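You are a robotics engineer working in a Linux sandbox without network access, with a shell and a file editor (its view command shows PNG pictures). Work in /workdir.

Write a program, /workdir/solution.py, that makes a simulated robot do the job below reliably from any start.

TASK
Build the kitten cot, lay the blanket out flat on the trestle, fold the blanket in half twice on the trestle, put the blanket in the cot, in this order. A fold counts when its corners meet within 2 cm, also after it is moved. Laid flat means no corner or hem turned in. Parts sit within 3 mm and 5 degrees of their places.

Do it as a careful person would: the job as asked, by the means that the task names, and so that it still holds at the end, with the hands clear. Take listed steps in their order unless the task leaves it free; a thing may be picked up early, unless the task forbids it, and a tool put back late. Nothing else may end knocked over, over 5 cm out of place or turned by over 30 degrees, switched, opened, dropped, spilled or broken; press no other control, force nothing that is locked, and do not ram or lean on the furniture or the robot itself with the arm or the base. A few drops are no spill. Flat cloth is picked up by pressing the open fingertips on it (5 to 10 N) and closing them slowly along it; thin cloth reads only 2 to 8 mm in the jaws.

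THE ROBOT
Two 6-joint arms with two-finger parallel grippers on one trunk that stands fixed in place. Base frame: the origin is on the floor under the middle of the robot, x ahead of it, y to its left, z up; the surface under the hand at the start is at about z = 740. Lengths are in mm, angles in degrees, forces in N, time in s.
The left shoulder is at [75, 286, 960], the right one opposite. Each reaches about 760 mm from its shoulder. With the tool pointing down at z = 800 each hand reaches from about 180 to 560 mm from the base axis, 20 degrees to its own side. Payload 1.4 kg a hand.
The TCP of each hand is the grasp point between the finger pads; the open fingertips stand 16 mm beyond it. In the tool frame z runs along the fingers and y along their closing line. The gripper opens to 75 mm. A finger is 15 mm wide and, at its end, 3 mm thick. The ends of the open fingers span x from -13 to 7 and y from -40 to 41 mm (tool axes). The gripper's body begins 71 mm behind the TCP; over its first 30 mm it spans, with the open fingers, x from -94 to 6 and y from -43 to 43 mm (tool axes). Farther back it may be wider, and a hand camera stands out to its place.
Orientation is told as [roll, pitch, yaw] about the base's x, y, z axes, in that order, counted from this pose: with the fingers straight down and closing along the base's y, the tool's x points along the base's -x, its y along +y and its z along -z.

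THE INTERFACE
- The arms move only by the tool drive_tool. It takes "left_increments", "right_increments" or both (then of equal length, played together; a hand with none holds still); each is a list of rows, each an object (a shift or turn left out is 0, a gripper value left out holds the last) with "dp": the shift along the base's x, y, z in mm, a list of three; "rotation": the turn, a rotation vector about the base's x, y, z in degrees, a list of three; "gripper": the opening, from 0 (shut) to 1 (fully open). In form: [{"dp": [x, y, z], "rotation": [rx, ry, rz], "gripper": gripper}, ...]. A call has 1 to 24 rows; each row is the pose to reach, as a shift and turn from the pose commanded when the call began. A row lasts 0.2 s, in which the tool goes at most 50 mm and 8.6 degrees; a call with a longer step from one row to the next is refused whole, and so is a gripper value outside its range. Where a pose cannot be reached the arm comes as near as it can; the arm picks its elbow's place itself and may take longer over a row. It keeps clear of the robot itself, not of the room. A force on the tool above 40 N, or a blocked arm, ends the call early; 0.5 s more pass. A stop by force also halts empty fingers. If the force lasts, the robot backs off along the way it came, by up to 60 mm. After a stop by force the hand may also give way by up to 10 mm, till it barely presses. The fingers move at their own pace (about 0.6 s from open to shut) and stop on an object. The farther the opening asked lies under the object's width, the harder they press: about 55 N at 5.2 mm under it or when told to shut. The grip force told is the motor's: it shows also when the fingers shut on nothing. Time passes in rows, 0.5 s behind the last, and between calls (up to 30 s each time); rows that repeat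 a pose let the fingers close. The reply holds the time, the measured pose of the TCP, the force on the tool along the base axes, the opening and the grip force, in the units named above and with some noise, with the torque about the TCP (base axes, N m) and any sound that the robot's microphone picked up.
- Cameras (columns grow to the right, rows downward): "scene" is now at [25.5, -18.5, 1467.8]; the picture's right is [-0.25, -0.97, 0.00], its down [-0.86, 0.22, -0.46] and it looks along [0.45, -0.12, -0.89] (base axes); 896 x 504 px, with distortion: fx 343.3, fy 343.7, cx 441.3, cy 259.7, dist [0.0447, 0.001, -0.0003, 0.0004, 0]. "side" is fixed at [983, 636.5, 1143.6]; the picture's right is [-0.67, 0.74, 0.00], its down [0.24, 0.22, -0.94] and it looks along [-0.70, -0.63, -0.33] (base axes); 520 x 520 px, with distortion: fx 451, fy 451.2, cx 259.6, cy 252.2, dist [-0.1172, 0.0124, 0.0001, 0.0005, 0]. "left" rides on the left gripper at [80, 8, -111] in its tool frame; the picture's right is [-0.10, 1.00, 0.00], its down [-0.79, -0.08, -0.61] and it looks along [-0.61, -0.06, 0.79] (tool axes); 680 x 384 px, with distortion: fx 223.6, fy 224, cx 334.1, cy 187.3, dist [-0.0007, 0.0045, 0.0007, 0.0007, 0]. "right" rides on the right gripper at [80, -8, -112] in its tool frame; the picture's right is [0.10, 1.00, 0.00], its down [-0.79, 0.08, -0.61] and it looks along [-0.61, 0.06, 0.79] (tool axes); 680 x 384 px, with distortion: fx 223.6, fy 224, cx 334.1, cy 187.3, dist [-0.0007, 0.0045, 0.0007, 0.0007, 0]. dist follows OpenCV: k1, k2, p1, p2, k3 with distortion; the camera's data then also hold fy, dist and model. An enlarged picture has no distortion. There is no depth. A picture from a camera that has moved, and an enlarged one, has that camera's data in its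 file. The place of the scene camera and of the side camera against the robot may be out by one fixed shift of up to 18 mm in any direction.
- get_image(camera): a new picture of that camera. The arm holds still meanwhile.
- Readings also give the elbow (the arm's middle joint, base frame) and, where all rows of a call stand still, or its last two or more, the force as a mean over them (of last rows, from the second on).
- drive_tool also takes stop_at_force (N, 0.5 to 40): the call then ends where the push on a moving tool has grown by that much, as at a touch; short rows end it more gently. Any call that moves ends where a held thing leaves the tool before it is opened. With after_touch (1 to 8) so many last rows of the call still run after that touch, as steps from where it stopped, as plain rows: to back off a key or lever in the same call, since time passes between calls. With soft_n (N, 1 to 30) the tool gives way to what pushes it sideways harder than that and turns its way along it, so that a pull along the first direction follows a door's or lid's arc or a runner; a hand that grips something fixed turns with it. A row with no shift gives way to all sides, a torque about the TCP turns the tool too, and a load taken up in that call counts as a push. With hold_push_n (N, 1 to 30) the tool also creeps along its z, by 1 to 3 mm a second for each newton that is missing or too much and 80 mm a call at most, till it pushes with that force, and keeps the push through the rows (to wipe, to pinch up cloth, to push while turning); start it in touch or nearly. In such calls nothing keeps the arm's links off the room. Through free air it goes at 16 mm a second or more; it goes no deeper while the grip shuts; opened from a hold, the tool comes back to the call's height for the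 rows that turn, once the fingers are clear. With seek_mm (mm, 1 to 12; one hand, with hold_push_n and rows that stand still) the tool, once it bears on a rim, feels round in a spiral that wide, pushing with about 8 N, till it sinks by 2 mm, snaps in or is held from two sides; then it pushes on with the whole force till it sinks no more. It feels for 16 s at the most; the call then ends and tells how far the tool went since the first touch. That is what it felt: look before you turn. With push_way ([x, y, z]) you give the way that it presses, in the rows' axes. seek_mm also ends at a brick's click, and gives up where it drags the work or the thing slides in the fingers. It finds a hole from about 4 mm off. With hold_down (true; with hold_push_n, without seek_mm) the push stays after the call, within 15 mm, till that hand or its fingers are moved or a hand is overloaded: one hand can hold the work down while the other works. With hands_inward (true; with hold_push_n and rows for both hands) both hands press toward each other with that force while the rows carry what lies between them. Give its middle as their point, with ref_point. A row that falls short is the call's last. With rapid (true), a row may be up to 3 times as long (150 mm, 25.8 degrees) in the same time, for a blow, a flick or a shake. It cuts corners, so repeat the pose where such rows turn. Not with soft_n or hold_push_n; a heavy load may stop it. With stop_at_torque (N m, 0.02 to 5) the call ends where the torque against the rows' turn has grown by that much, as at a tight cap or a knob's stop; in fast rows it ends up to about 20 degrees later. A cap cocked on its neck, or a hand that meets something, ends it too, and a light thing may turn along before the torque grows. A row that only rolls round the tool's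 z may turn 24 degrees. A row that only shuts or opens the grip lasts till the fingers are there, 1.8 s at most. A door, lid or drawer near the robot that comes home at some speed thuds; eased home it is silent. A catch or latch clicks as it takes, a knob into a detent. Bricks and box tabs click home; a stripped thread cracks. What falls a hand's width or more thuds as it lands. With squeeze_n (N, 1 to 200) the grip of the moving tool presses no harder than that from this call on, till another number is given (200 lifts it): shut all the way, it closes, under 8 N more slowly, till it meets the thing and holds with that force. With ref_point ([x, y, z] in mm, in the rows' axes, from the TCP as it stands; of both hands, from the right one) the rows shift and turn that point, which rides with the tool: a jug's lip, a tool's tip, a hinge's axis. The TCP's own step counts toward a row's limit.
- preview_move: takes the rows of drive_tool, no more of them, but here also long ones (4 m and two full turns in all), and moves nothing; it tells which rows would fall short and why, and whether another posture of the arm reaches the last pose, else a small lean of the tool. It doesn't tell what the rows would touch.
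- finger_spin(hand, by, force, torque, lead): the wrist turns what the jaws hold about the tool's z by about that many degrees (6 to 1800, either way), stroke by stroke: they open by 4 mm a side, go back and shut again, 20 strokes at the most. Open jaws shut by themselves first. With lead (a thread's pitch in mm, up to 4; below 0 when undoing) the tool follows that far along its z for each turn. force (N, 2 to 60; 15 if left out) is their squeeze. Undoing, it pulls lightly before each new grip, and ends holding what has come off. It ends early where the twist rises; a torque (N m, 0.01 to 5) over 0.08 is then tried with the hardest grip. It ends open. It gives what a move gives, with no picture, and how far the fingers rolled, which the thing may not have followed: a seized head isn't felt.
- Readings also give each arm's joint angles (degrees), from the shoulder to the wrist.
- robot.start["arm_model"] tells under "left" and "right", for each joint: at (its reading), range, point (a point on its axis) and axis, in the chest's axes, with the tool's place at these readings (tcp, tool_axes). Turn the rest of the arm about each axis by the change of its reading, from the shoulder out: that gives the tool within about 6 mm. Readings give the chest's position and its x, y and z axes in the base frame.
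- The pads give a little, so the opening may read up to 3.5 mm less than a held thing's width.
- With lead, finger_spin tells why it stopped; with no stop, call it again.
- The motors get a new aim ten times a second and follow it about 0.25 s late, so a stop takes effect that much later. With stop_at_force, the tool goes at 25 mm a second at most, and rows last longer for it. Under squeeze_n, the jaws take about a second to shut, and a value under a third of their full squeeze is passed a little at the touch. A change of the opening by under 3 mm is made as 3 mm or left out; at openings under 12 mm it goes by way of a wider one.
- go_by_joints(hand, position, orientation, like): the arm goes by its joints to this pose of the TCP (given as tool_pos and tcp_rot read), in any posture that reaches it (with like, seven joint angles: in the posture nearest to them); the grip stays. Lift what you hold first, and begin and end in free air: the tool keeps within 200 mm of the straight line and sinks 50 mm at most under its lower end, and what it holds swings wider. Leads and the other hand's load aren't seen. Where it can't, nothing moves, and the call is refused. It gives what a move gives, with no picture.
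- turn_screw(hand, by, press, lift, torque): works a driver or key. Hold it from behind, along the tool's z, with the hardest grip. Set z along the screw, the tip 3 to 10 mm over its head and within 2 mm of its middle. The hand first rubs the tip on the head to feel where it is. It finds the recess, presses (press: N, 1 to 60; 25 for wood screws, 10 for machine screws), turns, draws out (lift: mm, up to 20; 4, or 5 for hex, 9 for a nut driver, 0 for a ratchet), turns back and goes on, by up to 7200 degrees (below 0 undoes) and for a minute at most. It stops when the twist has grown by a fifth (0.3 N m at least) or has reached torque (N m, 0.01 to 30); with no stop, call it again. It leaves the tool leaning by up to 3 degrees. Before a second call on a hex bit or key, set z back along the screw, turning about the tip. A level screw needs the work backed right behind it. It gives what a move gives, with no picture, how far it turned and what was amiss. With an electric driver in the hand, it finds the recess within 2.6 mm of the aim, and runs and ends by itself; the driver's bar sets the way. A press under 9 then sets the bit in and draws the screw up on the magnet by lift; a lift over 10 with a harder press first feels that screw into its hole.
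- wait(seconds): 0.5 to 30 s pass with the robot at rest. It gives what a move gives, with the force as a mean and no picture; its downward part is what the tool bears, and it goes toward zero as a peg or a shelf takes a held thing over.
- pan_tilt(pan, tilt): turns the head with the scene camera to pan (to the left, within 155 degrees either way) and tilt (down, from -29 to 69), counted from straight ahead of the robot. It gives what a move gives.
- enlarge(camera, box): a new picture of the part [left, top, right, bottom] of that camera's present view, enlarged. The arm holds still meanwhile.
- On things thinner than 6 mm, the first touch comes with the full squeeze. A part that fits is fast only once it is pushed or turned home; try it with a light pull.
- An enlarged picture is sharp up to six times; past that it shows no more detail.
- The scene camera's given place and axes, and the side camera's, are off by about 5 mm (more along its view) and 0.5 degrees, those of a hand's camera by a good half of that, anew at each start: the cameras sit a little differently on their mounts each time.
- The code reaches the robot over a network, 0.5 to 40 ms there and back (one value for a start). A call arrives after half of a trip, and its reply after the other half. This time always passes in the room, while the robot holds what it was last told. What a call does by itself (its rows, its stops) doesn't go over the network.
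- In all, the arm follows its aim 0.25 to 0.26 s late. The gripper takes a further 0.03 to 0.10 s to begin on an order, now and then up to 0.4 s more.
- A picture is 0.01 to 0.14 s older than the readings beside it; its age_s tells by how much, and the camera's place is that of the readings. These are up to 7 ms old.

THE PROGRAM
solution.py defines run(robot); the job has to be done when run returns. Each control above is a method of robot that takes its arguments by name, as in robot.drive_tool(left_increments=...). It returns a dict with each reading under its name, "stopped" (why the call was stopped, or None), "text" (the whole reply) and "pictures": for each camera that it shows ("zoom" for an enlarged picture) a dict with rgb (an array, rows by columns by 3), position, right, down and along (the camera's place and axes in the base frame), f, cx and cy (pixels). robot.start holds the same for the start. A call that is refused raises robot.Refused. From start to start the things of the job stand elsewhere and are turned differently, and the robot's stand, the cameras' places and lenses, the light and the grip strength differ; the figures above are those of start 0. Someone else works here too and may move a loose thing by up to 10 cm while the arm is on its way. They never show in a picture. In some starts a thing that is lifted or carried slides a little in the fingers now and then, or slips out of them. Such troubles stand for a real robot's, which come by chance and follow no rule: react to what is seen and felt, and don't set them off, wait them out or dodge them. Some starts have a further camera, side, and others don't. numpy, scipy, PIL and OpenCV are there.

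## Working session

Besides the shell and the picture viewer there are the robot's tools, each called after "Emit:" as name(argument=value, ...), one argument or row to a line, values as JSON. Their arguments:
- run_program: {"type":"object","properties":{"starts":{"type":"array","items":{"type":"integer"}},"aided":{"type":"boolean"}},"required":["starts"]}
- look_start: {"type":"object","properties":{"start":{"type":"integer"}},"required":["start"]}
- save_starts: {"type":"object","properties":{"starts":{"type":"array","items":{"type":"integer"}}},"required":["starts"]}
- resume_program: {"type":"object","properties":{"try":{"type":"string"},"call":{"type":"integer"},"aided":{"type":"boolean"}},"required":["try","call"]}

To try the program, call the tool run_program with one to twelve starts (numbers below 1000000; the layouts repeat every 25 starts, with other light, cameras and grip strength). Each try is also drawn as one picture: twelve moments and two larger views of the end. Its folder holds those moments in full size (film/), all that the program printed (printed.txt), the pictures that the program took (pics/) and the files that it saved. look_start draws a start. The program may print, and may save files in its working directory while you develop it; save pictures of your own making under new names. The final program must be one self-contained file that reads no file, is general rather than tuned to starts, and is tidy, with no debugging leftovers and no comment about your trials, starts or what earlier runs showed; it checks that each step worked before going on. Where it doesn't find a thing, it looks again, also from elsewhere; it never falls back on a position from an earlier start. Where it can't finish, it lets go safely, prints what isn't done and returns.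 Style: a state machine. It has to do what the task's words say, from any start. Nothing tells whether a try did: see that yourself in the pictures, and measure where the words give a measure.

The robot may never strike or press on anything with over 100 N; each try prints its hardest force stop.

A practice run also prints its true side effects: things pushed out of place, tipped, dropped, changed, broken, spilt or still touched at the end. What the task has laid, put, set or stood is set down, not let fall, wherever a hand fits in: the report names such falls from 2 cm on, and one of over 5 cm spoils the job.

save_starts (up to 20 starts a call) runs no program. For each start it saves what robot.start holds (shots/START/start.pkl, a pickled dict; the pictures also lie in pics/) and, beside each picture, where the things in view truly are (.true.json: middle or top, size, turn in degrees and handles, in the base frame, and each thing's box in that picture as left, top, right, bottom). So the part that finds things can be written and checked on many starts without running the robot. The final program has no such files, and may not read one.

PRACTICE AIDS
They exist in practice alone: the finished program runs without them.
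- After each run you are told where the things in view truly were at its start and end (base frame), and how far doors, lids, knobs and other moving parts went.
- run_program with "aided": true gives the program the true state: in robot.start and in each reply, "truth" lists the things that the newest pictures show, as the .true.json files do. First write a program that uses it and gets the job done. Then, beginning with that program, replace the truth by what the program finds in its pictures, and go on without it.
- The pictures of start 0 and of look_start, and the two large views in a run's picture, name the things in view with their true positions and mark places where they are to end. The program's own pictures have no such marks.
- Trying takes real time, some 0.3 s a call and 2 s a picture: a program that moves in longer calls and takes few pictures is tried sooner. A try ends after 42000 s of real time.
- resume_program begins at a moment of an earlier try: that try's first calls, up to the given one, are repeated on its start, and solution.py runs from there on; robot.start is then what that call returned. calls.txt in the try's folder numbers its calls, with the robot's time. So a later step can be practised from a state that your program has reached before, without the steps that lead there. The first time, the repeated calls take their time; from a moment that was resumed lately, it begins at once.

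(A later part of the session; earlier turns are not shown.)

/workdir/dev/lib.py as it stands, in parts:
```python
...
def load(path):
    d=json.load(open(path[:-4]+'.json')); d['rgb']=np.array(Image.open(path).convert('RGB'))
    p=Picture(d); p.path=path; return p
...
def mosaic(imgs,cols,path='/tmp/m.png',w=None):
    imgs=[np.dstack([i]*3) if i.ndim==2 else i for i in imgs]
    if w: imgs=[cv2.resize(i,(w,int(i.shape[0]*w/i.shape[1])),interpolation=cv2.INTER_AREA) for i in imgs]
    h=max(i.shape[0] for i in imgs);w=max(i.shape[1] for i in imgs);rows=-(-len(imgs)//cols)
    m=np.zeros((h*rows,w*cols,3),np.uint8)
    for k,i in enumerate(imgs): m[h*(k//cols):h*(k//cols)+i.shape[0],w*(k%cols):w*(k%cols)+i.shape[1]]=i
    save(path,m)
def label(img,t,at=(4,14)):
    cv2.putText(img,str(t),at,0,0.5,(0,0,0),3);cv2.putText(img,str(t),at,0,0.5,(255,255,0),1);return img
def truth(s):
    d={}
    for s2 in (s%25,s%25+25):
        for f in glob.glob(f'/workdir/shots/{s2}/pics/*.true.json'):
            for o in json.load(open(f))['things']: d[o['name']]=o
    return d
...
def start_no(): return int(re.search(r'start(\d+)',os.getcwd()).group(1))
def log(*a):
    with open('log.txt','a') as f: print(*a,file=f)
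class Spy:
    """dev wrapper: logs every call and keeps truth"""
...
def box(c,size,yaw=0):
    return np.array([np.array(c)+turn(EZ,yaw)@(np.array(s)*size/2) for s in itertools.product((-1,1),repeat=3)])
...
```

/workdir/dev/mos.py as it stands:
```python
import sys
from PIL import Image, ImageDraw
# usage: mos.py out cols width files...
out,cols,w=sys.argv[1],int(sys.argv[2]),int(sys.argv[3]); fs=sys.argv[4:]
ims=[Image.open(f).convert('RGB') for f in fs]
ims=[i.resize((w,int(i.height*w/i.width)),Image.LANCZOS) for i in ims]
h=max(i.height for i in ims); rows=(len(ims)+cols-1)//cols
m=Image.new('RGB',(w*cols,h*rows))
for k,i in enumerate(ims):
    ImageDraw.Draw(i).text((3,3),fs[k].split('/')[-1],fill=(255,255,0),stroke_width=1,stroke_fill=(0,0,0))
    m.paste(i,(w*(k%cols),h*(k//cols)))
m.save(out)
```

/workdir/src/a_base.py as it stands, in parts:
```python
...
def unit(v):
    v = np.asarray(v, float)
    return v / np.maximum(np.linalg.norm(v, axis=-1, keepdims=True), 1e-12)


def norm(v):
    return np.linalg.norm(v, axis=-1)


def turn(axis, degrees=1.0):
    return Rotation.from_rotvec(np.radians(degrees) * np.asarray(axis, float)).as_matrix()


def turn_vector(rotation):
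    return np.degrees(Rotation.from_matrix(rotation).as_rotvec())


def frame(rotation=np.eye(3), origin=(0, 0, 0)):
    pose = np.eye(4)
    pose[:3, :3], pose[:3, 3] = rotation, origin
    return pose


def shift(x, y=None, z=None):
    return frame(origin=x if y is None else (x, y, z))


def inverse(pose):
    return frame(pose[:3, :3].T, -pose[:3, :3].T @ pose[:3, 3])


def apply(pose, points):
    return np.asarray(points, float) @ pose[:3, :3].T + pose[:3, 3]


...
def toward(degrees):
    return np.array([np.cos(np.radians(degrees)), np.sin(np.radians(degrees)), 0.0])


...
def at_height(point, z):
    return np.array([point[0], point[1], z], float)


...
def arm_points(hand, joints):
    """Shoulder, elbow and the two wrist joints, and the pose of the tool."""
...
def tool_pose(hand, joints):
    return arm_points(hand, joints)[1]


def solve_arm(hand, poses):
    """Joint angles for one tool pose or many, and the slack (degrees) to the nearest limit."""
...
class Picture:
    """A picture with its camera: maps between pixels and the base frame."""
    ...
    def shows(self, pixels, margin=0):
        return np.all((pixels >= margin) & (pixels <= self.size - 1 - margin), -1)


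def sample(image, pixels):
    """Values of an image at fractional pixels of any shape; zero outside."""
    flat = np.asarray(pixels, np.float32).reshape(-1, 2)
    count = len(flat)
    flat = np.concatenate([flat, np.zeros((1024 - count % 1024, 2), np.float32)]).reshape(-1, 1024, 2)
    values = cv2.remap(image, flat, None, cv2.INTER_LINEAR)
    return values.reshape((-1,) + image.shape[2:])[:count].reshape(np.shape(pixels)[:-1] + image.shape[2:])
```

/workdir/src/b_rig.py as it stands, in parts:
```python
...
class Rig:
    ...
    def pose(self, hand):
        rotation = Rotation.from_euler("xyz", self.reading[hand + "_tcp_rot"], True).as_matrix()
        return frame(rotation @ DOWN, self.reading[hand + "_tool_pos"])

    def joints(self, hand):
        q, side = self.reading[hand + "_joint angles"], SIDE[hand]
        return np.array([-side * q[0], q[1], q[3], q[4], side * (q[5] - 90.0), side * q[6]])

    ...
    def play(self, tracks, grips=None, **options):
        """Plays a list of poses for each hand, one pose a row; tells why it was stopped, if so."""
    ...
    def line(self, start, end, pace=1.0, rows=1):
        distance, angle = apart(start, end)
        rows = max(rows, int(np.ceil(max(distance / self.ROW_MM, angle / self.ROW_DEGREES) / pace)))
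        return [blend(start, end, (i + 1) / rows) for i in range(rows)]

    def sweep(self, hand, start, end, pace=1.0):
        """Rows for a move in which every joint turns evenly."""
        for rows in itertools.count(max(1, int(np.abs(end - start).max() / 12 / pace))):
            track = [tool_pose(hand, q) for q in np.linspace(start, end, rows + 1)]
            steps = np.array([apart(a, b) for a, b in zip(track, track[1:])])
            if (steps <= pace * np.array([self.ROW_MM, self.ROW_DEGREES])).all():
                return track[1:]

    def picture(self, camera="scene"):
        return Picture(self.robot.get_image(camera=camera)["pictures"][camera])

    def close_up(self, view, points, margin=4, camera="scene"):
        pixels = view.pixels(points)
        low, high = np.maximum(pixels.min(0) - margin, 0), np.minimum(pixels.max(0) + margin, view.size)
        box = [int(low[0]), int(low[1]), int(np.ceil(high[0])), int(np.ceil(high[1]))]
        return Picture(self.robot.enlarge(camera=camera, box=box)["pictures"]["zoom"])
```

View /tmp/m.png

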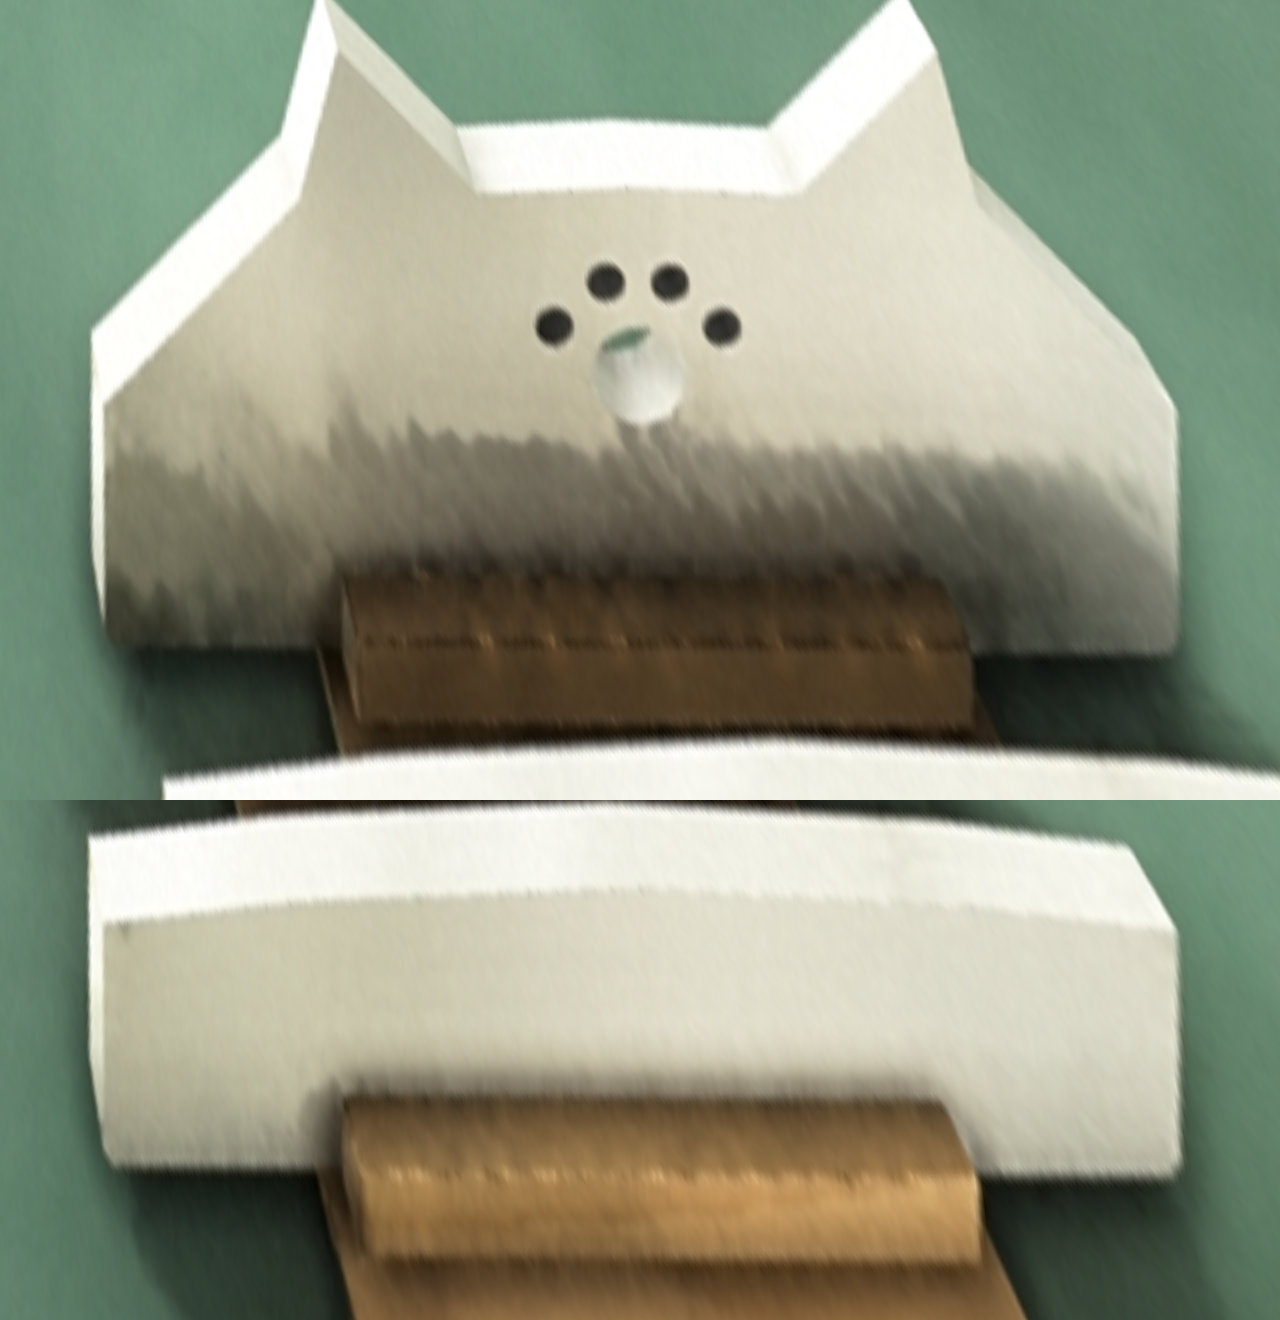

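```bash
cd /workdir
cat > solution.py <<'E'
import sys; sys.path.insert(0,'/workdir/dev')
from lib import *
def run(robot):
    robot=Spy(robot); g=Rig(robot); T=robot.T; S=start_no()
    rng=np.random.default_rng(S)
    mount={h:inverse(g.pose(h))@Picture(robot.start['pictures'][h]).pose for h in HANDS}
    park={h:np.array([100*SIDE[h],-10,95,80,0,0.]) for h in HANDS}
    g.play({h:g.sweep(h,g.joints(h),park[h]) for h in HANDS})
    c=np.array(T['cot']['top'])
    robot.pan_tilt(pan=-15,tilt=55); v=g.picture()
    out={'cot':g.close_up(v,box(at_height(c,782),[298,376,85],T['cot']['yaw'])).__dict__,'obs':[]}
    h='left' if S in (22,47) else 'right'
    Q=[]
    while len(Q)<22:
        q=rng.uniform([-70,-10,30,-30,-50,-110],[60,70,130,85,50,110])
        P=tool_pose(h,q); C=P@mount[h]; p=P[:3,3]; l=apply(inverse(C),c)
        if not(270<p[0]<520 and -600<p[1]<-20 and 900<p[2]<1020 and C[2,3]>960 and C[0,3]>200 and solve_arm(h,P)[1]>3): continue
        if l[2]<100 or abs(l[0]/l[2])>.7 or not -.5<l[1]/l[2]<-.15: continue
        Q.append(q)
    q=np.array([0,-10,95,80,0,0.]); g.play({h:g.sweep(h,park[h],q)})
    while Q:
        n=Q.pop(int(np.argmin([np.abs(x-q).max() for x in Q])))
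        tr=g.sweep(h,q,n)
        if min(t[2,3] for t in tr)<880 or max(t[0,3] for t in tr)>550: continue
        g.play({h:tr+[tr[-1]]*2}); q=n
        P=g.pose(h)
        out['obs'].append((h,g.joints(h),P,g.picture(h).__dict__,g.close_up(v,apply(P,[[0,60,35],[0,-60,35],[110,0,-130],[100,30,-100],[100,-30,-100],[-90,50,-70],[-90,-50,-70]]),8).__dict__,q))
    pickle.dump(out,open('data.pkl','wb'))
E
```

```text
(no output)
```

Emit:
run_program(
  starts=[14,39,64,22,47],
  aided=true,
)

```text
start 14: the program ran to its end; ended at 58 s after 72 calls; force stops 0; side effects: none; picture: runs/006_start14/film.png
truly, at the start (base frame, mm): headboard middle [433.0, 381.0, 820.0], turned 6.0 degrees; footboard middle [438.0, 331.0, 781.0], turned 6.0 degrees; blanket middle [411.0, -113.0, 765.0], its own corners [[376.0, -31.0, 760.0], [502.0, -15.0, 758.0], [389.0, -144.0, 819.0], [246.0, -182.0, 743.0]], 23% lying open; trestle top [580.0, -50.0, 740.0], turned -90.0 degrees; cot top [435.0, -470.0, 768.0], turned -90.0 degrees; board rack middle [435.0, 356.0, 753.0], turned 6.0 degrees; kitten cot middle [435.0, -470.0, 782.0], turned -90.0 degrees
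truly, at the end (base frame, mm): headboard middle [433.0, 381.0, 820.0], turned 6.0 degrees; footboard middle [438.0, 331.0, 781.0], turned 6.0 degrees; blanket middle [411.0, -113.0, 765.0], its own corners [[376.0, -31.0, 760.0], [502.0, -15.0, 758.0], [389.0, -144.0, 819.0], [246.0, -182.0, 743.0]], 23% lying open; trestle top [580.0, -50.0, 740.0], turned -90.0 degrees; cot top [435.0, -470.0, 768.0], turned -90.0 degrees; kitten cot middle [435.0, -470.0, 782.0], turned -90.0 degrees

start 39: the program ran to its end; ended at 52 s after 71 calls; force stops 0; side effects: none; picture: runs/006_start39/film.png
truly, at the start (base frame, mm): headboard middle [433.0, 381.0, 820.0], turned 6.0 degrees; footboard middle [438.0, 331.0, 781.0], turned 6.0 degrees; blanket middle [411.0, -113.0, 765.0], its own corners [[376.0, -31.0, 760.0], [502.0, -15.0, 758.0], [389.0, -144.0, 819.0], [246.0, -182.0, 743.0]], 23% lying open; trestle top [580.0, -50.0, 740.0], turned -90.0 degrees; cot top [435.0, -470.0, 768.0], turned -90.0 degrees; board rack middle [435.0, 356.0, 753.0], turned 6.0 degrees; kitten cot middle [435.0, -470.0, 782.0], turned -90.0 degrees
truly, at the end (base frame, mm): headboard middle [433.0, 381.0, 820.0], turned 6.0 degrees; footboard middle [438.0, 331.0, 781.0], turned 6.0 degrees; blanket middle [411.0, -113.0, 765.0], its own corners [[376.0, -31.0, 760.0], [502.0, -15.0, 758.0], [389.0, -144.0, 819.0], [246.0, -182.0, 743.0]], 23% lying open; trestle top [580.0, -50.0, 740.0], turned -90.0 degrees; cot top [435.0, -470.0, 768.0], turned -90.0 degrees; kitten cot middle [435.0, -470.0, 782.0], turned -90.0 degrees

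start 64: the program ran to its end; ended at 57 s after 71 calls; force stops 0; side effects: none; picture: runs/006_start64/film.png
truly, at the start (base frame, mm): headboard middle [433.0, 381.0, 820.0], turned 6.0 degrees; footboard middle [438.0, 331.0, 781.0], turned 6.0 degrees; blanket middle [411.0, -113.0, 765.0], its own corners [[376.0, -31.0, 760.0], [502.0, -15.0, 758.0], [389.0, -144.0, 819.0], [246.0, -182.0, 743.0]], 23% lying open; trestle top [580.0, -50.0, 740.0], turned -90.0 degrees; cot top [435.0, -470.0, 768.0], turned -90.0 degrees; board rack middle [435.0, 356.0, 753.0], turned 6.0 degrees; kitten cot middle [435.0, -470.0, 782.0], turned -90.0 degrees
truly, at the end (base frame, mm): headboard middle [433.0, 381.0, 820.0], turned 6.0 degrees; footboard middle [438.0, 331.0, 781.0], turned 6.0 degrees; blanket middle [411.0, -113.0, 765.0], its own corners [[376.0, -31.0, 760.0], [502.0, -15.0, 758.0], [389.0, -144.0, 819.0], [246.0, -182.0, 743.0]], 23% lying open; trestle top [580.0, -50.0, 740.0], turned -90.0 degrees; cot top [435.0, -470.0, 768.0], turned -90.0 degrees; kitten cot middle [435.0, -470.0, 782.0], turned -90.0 degrees

start 22: the program ran to its end; ended at 59 s after 71 calls; force stops 0; side effects: none; picture: runs/006_start22/film.png
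truly, at the start (base frame, mm): headboard middle [476.0, 365.0, 820.0], turned 3.0 degrees; footboard middle [479.0, 315.0, 781.0], turned 3.0 degrees; blanket middle [464.0, 49.0, 764.0], its own corners [[435.0, 126.0, 743.0], [582.0, 124.0, 749.0], [436.0, 60.0, 787.0], [286.0, 17.0, 745.0]], 21% lying open; trestle top [580.0, 50.0, 740.0], turned -90.0 degrees; cot top [435.0, -370.0, 768.0], turned -90.0 degrees; board rack middle [478.0, 340.0, 753.0], turned 3.0 degrees; kitten cot middle [435.0, -370.0, 782.0], turned -90.0 degrees
truly, at the end (base frame, mm): headboard middle [476.0, 365.0, 820.0], turned 3.0 degrees; footboard middle [479.0, 315.0, 781.0], turned 3.0 degrees; blanket middle [464.0, 49.0, 764.0], its own corners [[435.0, 126.0, 743.0], [582.0, 124.0, 749.0], [436.0, 60.0, 787.0], [286.0, 17.0, 745.0]], 21% lying open; trestle top [580.0, 50.0, 740.0], turned -90.0 degrees; cot top [435.0, -370.0, 768.0], turned -90.0 degrees; kitten cot middle [435.0, -370.0, 782.0], turned -90.0 degrees

start 47: the program ran to its end; ended at 54 s after 71 calls; force stops 0; side effects: none; picture: runs/006_start47/film.png
truly, at the start (base frame, mm): headboard middle [476.0, 365.0, 820.0], turned 3.0 degrees; footboard middle [479.0, 315.0, 781.0], turned 3.0 degrees; blanket middle [464.0, 49.0, 764.0], its own corners [[435.0, 127.0, 743.0], [582.0, 124.0, 749.0], [436.0, 60.0, 787.0], [286.0, 17.0, 745.0]], 21% lying open; trestle top [580.0, 50.0, 740.0], turned -90.0 degrees; cot top [435.0, -370.0, 768.0], turned -90.0 degrees; board rack middle [478.0, 340.0, 753.0], turned 3.0 degrees; kitten cot middle [435.0, -370.0, 782.0], turned -90.0 degrees
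truly, at the end (base frame, mm): headboard middle [476.0, 365.0, 820.0], turned 3.0 degrees; footboard middle [479.0, 315.0, 781.0], turned 3.0 degrees; blanket middle [464.0, 49.0, 764.0], its own corners [[435.0, 127.0, 743.0], [582.0, 124.0, 749.0], [436.0, 60.0, 787.0], [286.0, 17.0, 745.0]], 21% lying open; trestle top [580.0, 50.0, 740.0], turned -90.0 degrees; cot top [435.0, -370.0, 768.0], turned -90.0 degrees; kitten cot middle [435.0, -370.0, 782.0], turned -90.0 degrees; cot leaflet middle [724.0, 52.0, 873.0], turned -80.0 degrees
```

```bash
cd /workdir; cat > src/c_shapes.py <<'E'


# ---------------------------------------------------------------- rigid shapes and their outlines

def block(xs, ys, zs):
    return np.array(list(itertools.product(xs, ys, zs)), float)


def plate(outline, thickness=9.0):
    return np.array([(x, y, z) for x, z in outline for y in (-thickness / 2, thickness / 2)], float)


def mirrored(outline):
    return list(outline) + [(-x, z) for x, z in outline]


COT_FLOOR, POST_TOP, SLOT_Y, BOARD_HALF = 28.0, 85.0, 172.0, 134.0
COT = [block((-136, 136), (-188, 188), (20, COT_FLOOR))] + [
    part * (sx, sy, 1) for sx in (-1, 1) for sy in (-1, 1) for part in (
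        block((136, 147), (0, 157), (12, 59)), block((135.5, 149), (156.5, 188), (0, POST_TOP)),
        block((125.5, 136), (156.5, 166), (COT_FLOOR, POST_TOP)),
        block((125.5, 136), (178, 188), (COT_FLOOR, POST_TOP)))]
BOARDS = {
    "headboard": [plate(mirrored([(133, 0), (134, 5), (134, 61), (84.5, 111), (41, 114), (0, 115.5)]))]
    + [plate([(84.5 * s, 111), (75 * s, 149), (41 * s, 114), (60 * s, 100)]) for s in (-1, 1)],
    "footboard": [plate(mirrored([(133, 0), (134, 5), (134, 61), (67, 67.5), (0, 70)]))],
}


def tints(rgb, blur=0.8):
    """Log ratios of red and of blue to green, which shade hardly changes."""
    logs = np.log(cv2.GaussianBlur(rgb.astype(np.float32), (0, 0), blur) + 6.0)
    return logs[..., 0] - logs[..., 1], logs[..., 2] - logs[..., 1]


def wooden(picture):
    return np.clip(tints(picture.rgb)[0] / 0.6, -0.5, 0.5)


def colourless(picture):
    red, blue = tints(picture.rgb)
    return -np.clip(np.hypot(red, 0.5 * blue) / 0.28, 0.0, 1.0)


def hull_of(picture, points):
    pixels = np.clip(picture.pixels(points), -1e4, 1e4)
    order = cv2.convexHull(pixels.astype(np.float32), returnPoints=False).ravel()
    return order, pixels[order]


def within(hull, pixels, margin=0.0):
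    edges = np.roll(hull, -1, 0) - hull
    normals = unit(np.stack([edges[:, 1], -edges[:, 0]], 1))
    return (pixels @ normals.T - (hull * normals).sum(1)).max(1) <= margin


def outline(picture, parts, pose, covers=(), spacing=4.0):
    """Points on the visible silhouette of convex parts: in the shape, in the picture, and normals."""
    hulls = [hull_of(picture, apply(pose, part)) for part in parts]
    points, normals = [np.zeros((0, 3))], [np.zeros((0, 2))]
    for part, (order, hull) in zip(parts, hulls):
        for a, b, edge in zip(part[order], part[np.roll(order, -1)], np.roll(hull, -1, 0) - hull):
            count = min(int(norm(edge) / spacing), 300)
            points.append(a + np.outer((np.arange(count) + 0.5) / max(count, 1), b - a))
            normals.append(np.tile(unit([edge[1], -edge[0]]), (count, 1)))
    points, normals = np.concatenate(points), np.concatenate(normals)
    pixels = picture.pixels(apply(pose, points))
    keep = picture.shows(pixels, 3)
    for _, hull in hulls:
        keep &= ~within(hull, pixels + 2.0 * normals)
    for cover in covers:
        keep &= ~within(hull_of(picture, cover)[1], pixels, 3.0)
    return points[keep], pixels[keep], normals[keep]


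def contrast(image, pixels, normals, width=1.5):
    return sample(image, pixels - width * normals) - sample(image, pixels + width * normals)


def best_offset(image, pixels, normals, reach):
    """The shift of an outline in the picture that gives it the most contrast."""
    step = max(1.0, reach / 14.0)
    grid = np.mgrid[-reach:reach + 1:step, -reach:reach + 1:step].reshape(2, -1).T
    some = slice(None, None, max(1, len(pixels) // 200))
    scores = contrast(cv2.GaussianBlur(image, (0, 0), 0.6 * step), pixels[some] + grid[:, None],
                      normals[some], 1.0 + step).mean(1)
    return grid[np.argmax(scores * (1 - 0.1 * (norm(grid) / reach) ** 2))]


def nearest_edges(image, pixels, normals, reach):
    """Distance along each normal to the best edge, and its strength."""
    steps = np.arange(-np.ceil(reach) - 1, np.ceil(reach) + 2)
    response = contrast(image, pixels[:, None] + steps[:, None] * normals[:, None], normals[:, None])
    best = 1 + np.argmax((response * (1 - 0.4 * (steps / steps[-1]) ** 2))[:, 1:-1], 1)
    before, peak, after = (response[np.arange(len(best)), best + i] for i in (-1, 0, 1))
    fraction = np.clip(0.5 * (after - before) / np.maximum(2 * peak - before - after, 1e-3), -1, 1)
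    return steps[best] + fraction, peak


def fit_shape(pictures, parts, pose, feature, reach, loose=(5.0, 10.0), covers=()):
    """Refines a shape's pose on its silhouette.

    reach (mm) is how far the guess may be off in the picture, loose its spread in degrees and mm.
    Gives the pose and the share of the outline that lies on an edge.
    """
    images = [feature(picture) for picture in pictures]
    centre = apply(pose, np.concatenate(parts).mean(0))
    spread = np.concatenate([np.broadcast_to(s, 3) for s in loose])

    def moved(change):
        return shift(centre + change[3:]) @ frame(turn(change[:3])) @ shift(-centre) @ pose

    change, support = np.zeros(6), 0.0
    for stage, share in enumerate((0.5, 0.35, 0.2, 0.1, 0.05, 0.0)):
        matches = []
        for picture, image in zip(pictures, images):
            points, pixels, normals = outline(picture, parts, moved(change), covers)
            if len(points) < 10:
                continue
            span = reach * picture.focal[0] / norm(centre - picture.eye)
            if stage == 0:
                pixels = pixels + best_offset(image, pixels, normals, span)
            offsets, strength = nearest_edges(image, pixels, normals, 2.0 + share * span)
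            weights = np.clip((strength - 0.1) / 0.3, 0, 1) * picture.shows(pixels, 3)
            matches.append((picture, points, pixels + offsets[:, None] * normals, normals, weights))
        if not matches:
            return pose, 0.0

        def misses(trial):
            placed = moved(trial)
            return np.concatenate([((picture.pixels(apply(placed, points)) - goals) * normals).sum(1)
                                   for picture, points, goals, normals, _ in matches])

        weights = np.concatenate([match[-1] for match in matches])
        for softness in (8.0, 4.0, 2.0, 1.0, 1.0) if stage else (100.0, 16.0, 8.0, 4.0, 2.0):
            miss = misses(change)
            slopes = np.stack([(misses(change + 0.01 * step) - miss) / 0.01 for step in np.eye(6)], 1)
            weighted = slopes.T * (0.2 * weights / (1 + (miss / softness) ** 2))
            change -= np.linalg.solve(weighted @ slopes + np.diag(spread ** -2.0),
                                      weighted @ miss + change / spread ** 2)
        support = np.mean((weights > 0.3) & (np.abs(misses(change)) < 1.5))
    return moved(change), support
E
cat >> dev/lib.py <<'E'
def pic(d):
    p=Picture.__new__(Picture); p.__dict__=dict(d); return p
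def draw(p,parts,pose,img=None,col=(255,255,0),covers=()):
    img=p.rgb.copy() if img is None else img
    for u in outline(p,parts,pose,covers)[1]: cv2.circle(img,tuple((u*16).astype(int)),12,col,-1,cv2.LINE_AA,4)
    return img
E
cat > /tmp/a.py <<'E'
import sys; sys.path.insert(0,'/workdir/dev')
from lib import *
ims=[];ALL={}
for S in (14,39,64,22,47):
    D=pickle.load(open(f'runs/006_start{S}/data.pkl','rb')); T=truth(S)
    C=frame(turn(EZ,-90),at_height(T['cot']['top'],740))
    p=pic(D['cot']); t=time.time(); F,s=fit_shape([p],COT,C,wooden,30,(2,20)); print(S,'scene',F[:3,3]-C[:3,3],turn_vector(F[:3,:3]@C[:3,:3].T),round(s,2),round(time.time()-t,2))
    if S==14: ims.append(draw(p,COT,F))
    ALL[S]={'fix':C@inverse(F),'obs':[]}
    for i,(h,q,P,hp,sp,qc) in enumerate(D['obs']):
        p=pic(hp); best=None
        for r in (0,-4,4):
            C0=p.pose@frame(turn(EZ,r))@inverse(p.pose)@C
            F,s=fit_shape([p],COT,C0,wooden,norm(p.eye-C[:3,3])*.15+10,(5,30))
            F,s=fit_shape([p],COT,F,wooden,15,(5,30))
            if best is None or s>best[1]: best=F,s
        F,s=best; Pt=C@inverse(F)@P
        ALL[S]['obs'].append((h,q,P,Pt,s,qc))
        if S in (14,) : print(q,'dp',Pt[:3,3]-P[:3,3],'dr',turn_vector(Pt[:3,:3]@P[:3,:3].T),'tool',turn_vector(P[:3,:3].T@Pt[:3,:3]),round(s,2))
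        if S==14 and i in (0,5): ims.append(draw(p,COT,F))
        if S==14 and i in (0,3,5,8,12,16): ims.append(pic(sp).rgb)
pickle.dump(ALL,open('/tmp/cal.pkl','wb'))
mosaic(ims,3,w=600)
E
python3 /tmp/a.py
```

```text
14 scene [-8.8 -4.  10.7] [-0.3  0.  -0.1] 0.98 0.05
[-25.3  13.9  93.2  61.8  31.9  -8.1] dp [18.2  9.6 -7.9] dr [-1.6 -2.3  0.4] tool [ 0.1 -2.1 -1.9] 0.77
[-50.2  22.7  93.9  58.5  13.1  15.5] dp [ 1.6 -5.4 -0.6] dr [ 2.  -3.6  0.4] tool [-3.7 -1.8 -0.2] 0.91
[-46.4  23.8  91.5  52.5   6.5  35.4] dp [ 0.1 -4.1 -3.3] dr [ 2.1 -3.5  0.5] tool [-2.8 -3.1  0.3] 0.87
[-29.4  13.1  91.2  61.4  -3.   33.5] dp [-2.7  3.2  0.3] dr [ 1.4 -2.9  0.2] tool [-1.2 -3.   0.5] 0.83
[-12.6  21.2  98.6  54.  -18.1  50.5] dp [-1.2 -0.5 -1.5] dr [ 2.8 -1.8 -0. ] tool [-1.2 -3.1  0.7] 0.79
[-29.7  11.3 104.7  31.5  -3.1  36.1] dp [ 0.4 -0.6  0.2] dr [ 2.  -2.3  1.7] tool [-2.1 -2.7  0.2] 0.97
[-49.4  33.8  74.1  67.2  30.7  55.6] dp [ 3.  -4.9 -2.5] dr [ 1.8 -3.8  0.6] tool [-1.6 -3.9 -0.8] 0.73
[-45.8  40.7  61.8  78.4  18.3  50.1] dp [-4.3 -2.   0.2] dr [ 0.8 -4.  -0.6] tool [-0.5 -4.1 -0.1] 0.74
[-23.5  42.3  59.8  78.9   4.7  52.2] dp [-0.3 -0.6  0.5] dr [ 2.  -2.5 -0.1] tool [-0.6 -3.2 -0. ] 0.88
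[-32.6  40.8  55.1  74.3  14.   78. ] dp [ 0.5 -1.2  1.5] dr [ 1.6 -2.4  0.5] tool [ 0.5 -2.8 -0.4] 0.87
[-21.3  19.1  93.   38.6  -5.3  79.9] dp [-3.1 -0.2 -0.3] dr [ 1.8 -2.   1. ] tool [ 0.7 -2.7  0.5] 0.84
[ -4.5  -2.1 105.5  69.4 -21.7 102.3] dp [-2.4 -1.  -3.2] dr [ 2.9 -1.7  0.2] tool [ 1.9 -2.7  0.7] 0.86
[ 10.3  11.1 120.5  48.  -45.   85.7] dp [-5.4 -2.6 -4.7] dr [ 3.1 -0.8 -0.3] tool [ 0.5 -3.   1.2] 0.79
[ 17.2   3.  114.4  64.7 -45.3  63.3] dp [-5.1 -1.6 -7.9] dr [ 2.9 -0.5 -0.5] tool [-0.6 -2.7  1.2] 0.78
[ 11.5   4.1 129.7  22.2 -44.7  94.9] dp [-2.3 -0.7 -2.7] dr [ 2.5 -0.4  0.8] tool [ 0.7 -2.5  0.8] 0.8
[ 54.1  29.6  78.9  79.4 -36.7 107.8] dp [-8.3 -5.6 -4.5] dr [ 1.9  0.8 -0.6] tool [ 1.2 -1.5  0.9] 0.91
[-53.4  40.6  70.7  78.3  41.2  11.8] dp [ -2.1 -11.6  -1.1] dr [ 1.5 -4.5 -0.3] tool [-4.2 -1.7 -1.3] 0.86
[-35.3  18.5  94.2  57.1  -5.  -13.8] dp [ 0.3 -3.7  0.7] dr [ 2.5 -3.1  0.5] tool [-4.  -0.1  0.3] 0.87
[-37.8  -6.7 121.   27.5  40.5 -47.4] dp [-2.7 -3.5  6.9] dr [ 0.9 -2.6  1.2] tool [-2.8  0.9 -0.7] 0.74
[-50.6   3.  120.4  25.9  46.4 -63.2] dp [-7.4 -5.6  8.4] dr [ 1.  -3.2  1.1] tool [-2.7  2.3 -0.4] 0.83
[ 28.    3.1 112.8  53.8 -30.7 -69.3] dp [-4.   2.  -1.8] dr [ 1.9 -0.2  0.4] tool [-1.5  1.2  0.4] 0.81
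[ 36.6  29.7  96.5  77.2 -46.4  -3.3] dp [ -8.   -3.2 -10.2] dr [ 2.6 -0.4 -1.7] tool [-2.4 -0.6  1.9] 0.82
39 scene [9.6 8.2 7.7] [-0.5 -0.1  0.8] 0.97 0.05
64 scene [-4.5 -4.6 13.7] [-0.6 -0.   0.3] 0.95 0.04
22 scene [-7.   1.6 20.9] [-0.3  0.  -0.2] 0.95 0.04
47 scene [-4.9  1.   8.3] [-0.8 -0.1 -0.4] 0.94 0.04
```

View /tmp/m.png

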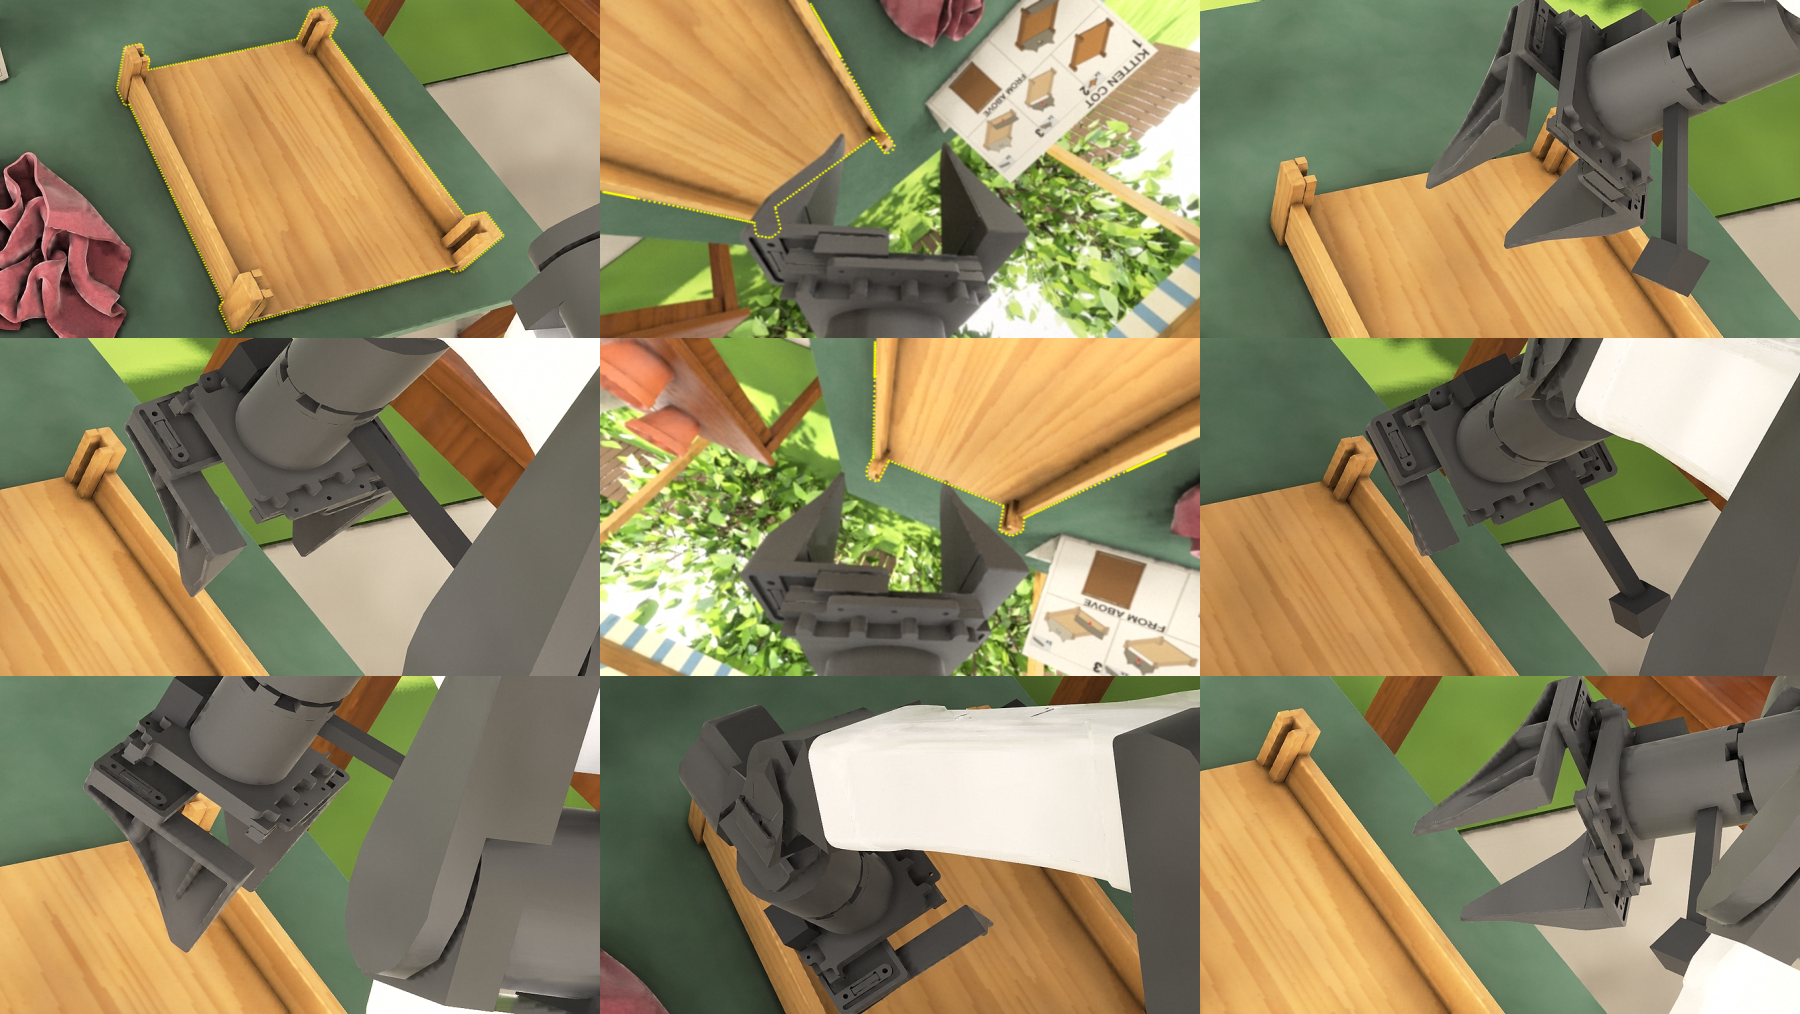

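```bash
cd /workdir; cat > /tmp/b.py <<'E'
import sys; sys.path.insert(0,'/workdir/dev')
from lib import *
np.set_printoptions(precision=2)
ALL=pickle.load(open('/tmp/cal.pkl','rb'))
def torques(h,q):
    pts,P=arm_points(h,q); o=toward(q[0])
    m=[(1.2,(pts[0]+pts[1])/2,0),(1.0,(pts[1]+pts[2])/2,1),(0.5,pts[2]*.5+pts[3]*.5,2),(1.0,pts[3]+P[:3,2]*60,3)]
    t=[sum(k*9.81*((c-pts[j])@o)/1000 for k,c,i in m if i>=j) for j in range(3)]
    ax=turn(EZ,q[0])@turn(EY,q[1]+q[2]+q[3]-180)@EX
    t.append(np.cross(P[:3,2]*.06,-9.81*EZ)@ax)
    return np.array(t)
for S,D in ALL.items():
    obs=[o for o in D['obs'] if o[4]>.7]
    for mode in range(4):
        def model(x,h,q,qc):
            d=x[:6].copy()
            if mode>=1: d[1:5]+=x[12:16]*torques(h,q)
            if mode==2: d+=x[16:22]*(q-[0,20,90,60,0,0])/100
            if mode==3: d+=x[16:22]*np.sign(qc-q)
            return tool_pose(h,q+d)@frame(turn(x[6:9]),x[9:12])
        def res(x):
            r=[]
            for h,q,P,Pt,s,qc in obs:
                M=model(x,h,solve_arm(h,P)[0],qc); r.append(np.r_[M[:3,3]-Pt[:3,3],4*turn_vector(M[:3,:3]@Pt[:3,:3].T)])
            return np.r_[np.ravel(r),x[6:9]/.3,x[9:12]/3,x[12:]/1]
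        r=optimize.least_squares(res,np.zeros(22),loss='soft_l1')
        e=np.median(np.abs(r.fun[:6*len(obs)].reshape(-1,6)),0)*1.48
        print(S,len(obs),mode,'err',e,'off',r.x[:6],'mnt',r.x[9:12],r.x[12:16] if mode else '',r.x[16:] if mode>1 else '')
        if mode==1:
            x=r.x.copy(); x[6:12]=0
            D['tool']=[model(x,o[0],solve_arm(o[0],o[2])[0],o[5]) for o in D['obs']]
pickle.dump(ALL,open('/tmp/cal.pkl','wb'))
E
python3 /tmp/b.py
```

```text
14 22 0 err [2.04 2.79 2.34 2.45 2.39 1.13] off [-1.21 -0.97  1.5  -1.96  2.92  0.97] mnt [ 0.96  1.21 -1.35]  
14 22 1 err [2.35 2.82 1.83 2.31 1.43 1.15] off [-1.24 -1.99  1.99 -2.17  3.02  0.99] mnt [ 0.22  0.57 -1.7 ] [ 0.12 -0.04  0.38 -0.94] 
14 22 2 err [1.97 2.76 2.07 2.34 1.45 1.17] off [-1.21 -2.63  3.32 -2.27  3.03  1.  ] mnt [-0.17  0.43 -1.24] [ 0.18 -0.28  0.78 -0.85] [ 0.33 -1.53 -0.62  0.26  0.22 -0.  ]
14 22 3 err [2.71 2.75 1.78 2.2  0.91 0.94] off [-1.29 -1.6   1.24 -2.18  3.04  1.04] mnt [ 0.27  0.93 -2.46] [ 0.09  0.1   0.06 -1.03] [-0.13  0.16  0.08 -0.03 -0.06  0.05]
39 20 0 err [1.95 1.51 1.1  2.51 1.87 1.59] off [-1.35 -0.65  1.46 -2.23  3.2   1.28] mnt [-3.04 -1.44  0.73]  
39 20 1 err [2.04 1.78 0.97 2.77 1.22 1.59] off [-1.46 -1.96 -0.21 -2.13  3.38  1.41] mnt [-3.55 -0.7   1.73] [ 0.15  0.35  0.08 -0.46] 
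39 20 2 err [1.98 1.8  0.97 2.75 1.23 1.59] off [-1.46 -1.83 -0.28 -2.12  3.38  1.4 ] mnt [-3.56 -0.72  1.7 ] [ 0.13  0.37  0.07 -0.32] [-0.02  0.2  -0.   -0.04  0.14 -0.02]
39 20 3 err [1.74 1.43 1.02 2.93 1.05 0.85] off [-1.44 -2.14  0.09 -2.13  3.42  1.49] mnt [-4.01 -0.37  1.95] [ 0.16  0.31  0.22 -0.25] [-0.14 -0.03  0.05  0.14  0.13  0.02]
64 22 0 err [2.63 1.74 1.41 2.81 1.64 1.15] off [-1.34 -1.34  2.2  -2.66  2.9   1.16] mnt [-1.23  2.45 -6.73]  
64 22 1 err [2.78 1.93 1.61 2.35 1.8  1.23] off [-1.4  -1.85  0.21 -2.83  3.01  1.21] mnt [-1.42  2.73 -7.39] [ 0.07  0.43  0.05 -0.69] 
64 22 2 err [2.31 2.12 1.62 2.19 1.59 1.26] off [-1.39 -1.86  0.66 -2.81  3.12  1.21] mnt [-1.59  2.62 -6.66] [ 0.05  0.36  0.14 -0.41] [ 0.62 -0.56 -1.12 -0.37  0.61 -0.11]
64 22 3 err [3.09 1.77 1.64 2.3  1.63 1.1 ] off [-1.41 -1.96  0.31 -2.82  2.99  1.23] mnt [-1.77  2.8  -7.43] [ 0.08  0.42  0.02 -0.66] [-0.11 -0.06 -0.06 -0.09 -0.04 -0.03]
22 21 0 err [2.55 1.72 2.39 1.05 1.61 1.18] off [ 1.32  1.01 -0.17  1.49 -2.27  2.45] mnt [-7.49 -0.59 -0.76]  
22 21 1 err [2.49 1.81 1.87 1.12 1.51 1.08] off [ 1.37  0.1   0.26  1.48 -2.39  2.42] mnt [-7.58 -0.42  0.43] [ 0.06 -0.04  0.08  0.74] 
22 21 2 err [2.67 1.3  1.43 1.2  1.36 0.84] off [ 1.2   0.72 -0.09  1.48 -2.42  2.4 ] mnt [-7.66 -0.27  0.01] [-0.    0.01 -0.16  0.46] [-0.32  0.04 -0.65 -0.54 -0.37 -0.07]
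22 21 3 err [1.3  1.36 1.22 1.16 1.56 1.07] off [ 1.32  0.08 -0.12  1.45 -2.33  2.43] mnt [-7.42 -0.38  0.22] [0.06 0.04 0.04 0.46] [-0.08  0.02 -0.07 -0.09 -0.05 -0.03]
47 21 0 err [3.95 2.26 2.21 1.56 2.09 1.47] off [ 1.93  0.7  -0.44  2.41 -3.41  2.1 ] mnt [-2.98 -2.2  -0.67]  
47 21 1 err [3.91 2.27 2.1  1.41 1.64 1.69] off [ 1.97  0.74 -0.06  2.14 -3.63  2.08] mnt [-2.76 -2.12 -0.1 ] [-0.02 -0.05  0.3   1.42] 
47 21 2 err [4.7  1.55 1.83 1.39 1.36 1.98] off [ 1.07  0.52 -0.02  2.36 -3.75  2.15] mnt [-2.86 -2.47 -1.55] [ 0.03 -0.08 -0.07  0.87] [-1.67 -0.32  0.33  0.03 -0.93  0.33]
47 21 3 err [4.14 2.08 1.86 1.13 1.76 1.11] off [ 1.96  0.88 -0.42  2.08 -3.66  2.06] mnt [-3.03 -2.31 -0.5 ] [-0.03  0.02  0.26  1.33] [-0.13  0.08  0.01 -0.1  -0.05  0.24]
```

```bash
cd /workdir; cat > /tmp/c.py <<'E'
import sys; sys.path.insert(0,'/workdir/dev')
from lib import *
ALL=pickle.load(open('/tmp/cal.pkl','rb'))
V=[]
for S in ALL:
    D=pickle.load(open(f'runs/006_start{S}/data.pkl','rb'))
    for o,P in zip(D['obs'],ALL[S]['tool']):
        p=pic(o[4]); p.pose=ALL[S]['fix']@p.pose
        V.append((S,o[0],p,P,unit(apply(inverse(P),p.eye)),o[2],o[5]))
pickle.dump([(a,b,c.__dict__,d,e,f,g) for a,b,c,d,e,f,g in V],open('/tmp/views.pkl','wb'))
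ims=[]
def grid(im,u0,v0):
    for u in range(-100,140,20):
        cv2.line(im,(int((u-u0)*3),0),(int((u-u0)*3),999),(0,255,255) if u else (255,0,0),1)
    for v in range(-140,40,20):
        cv2.line(im,(0,int((v-v0)*3)),(999,int((v-v0)*3)),(0,255,255) if v else (255,0,0),1)
    return im
for ax,sg in ((1,1),(1,-1),(0,1)):
  for S,h,p,P,d,_,_ in sorted(V,key=lambda v:-sg*v[4][ax])[:2]:
    U,Z=np.meshgrid(np.arange(-100,120,1/3),np.arange(-150,30,1/3))
    X=np.stack([U,0*U+sg*37.5*(U<30),Z],-1) if ax==1 else np.stack([0*U+5+75*(Z<-95),U,Z],-1)
    im=sample(p.rgb,p.pixels(apply(P,X)))
    ims.append(label(cv2.addWeighted(grid(im.copy(),-100,-150),.3,im,.9,0),f'{S} {h} {d}'))
mosaic(ims,3)
E
python3 /tmp/c.py
```

```text
(no output)
```

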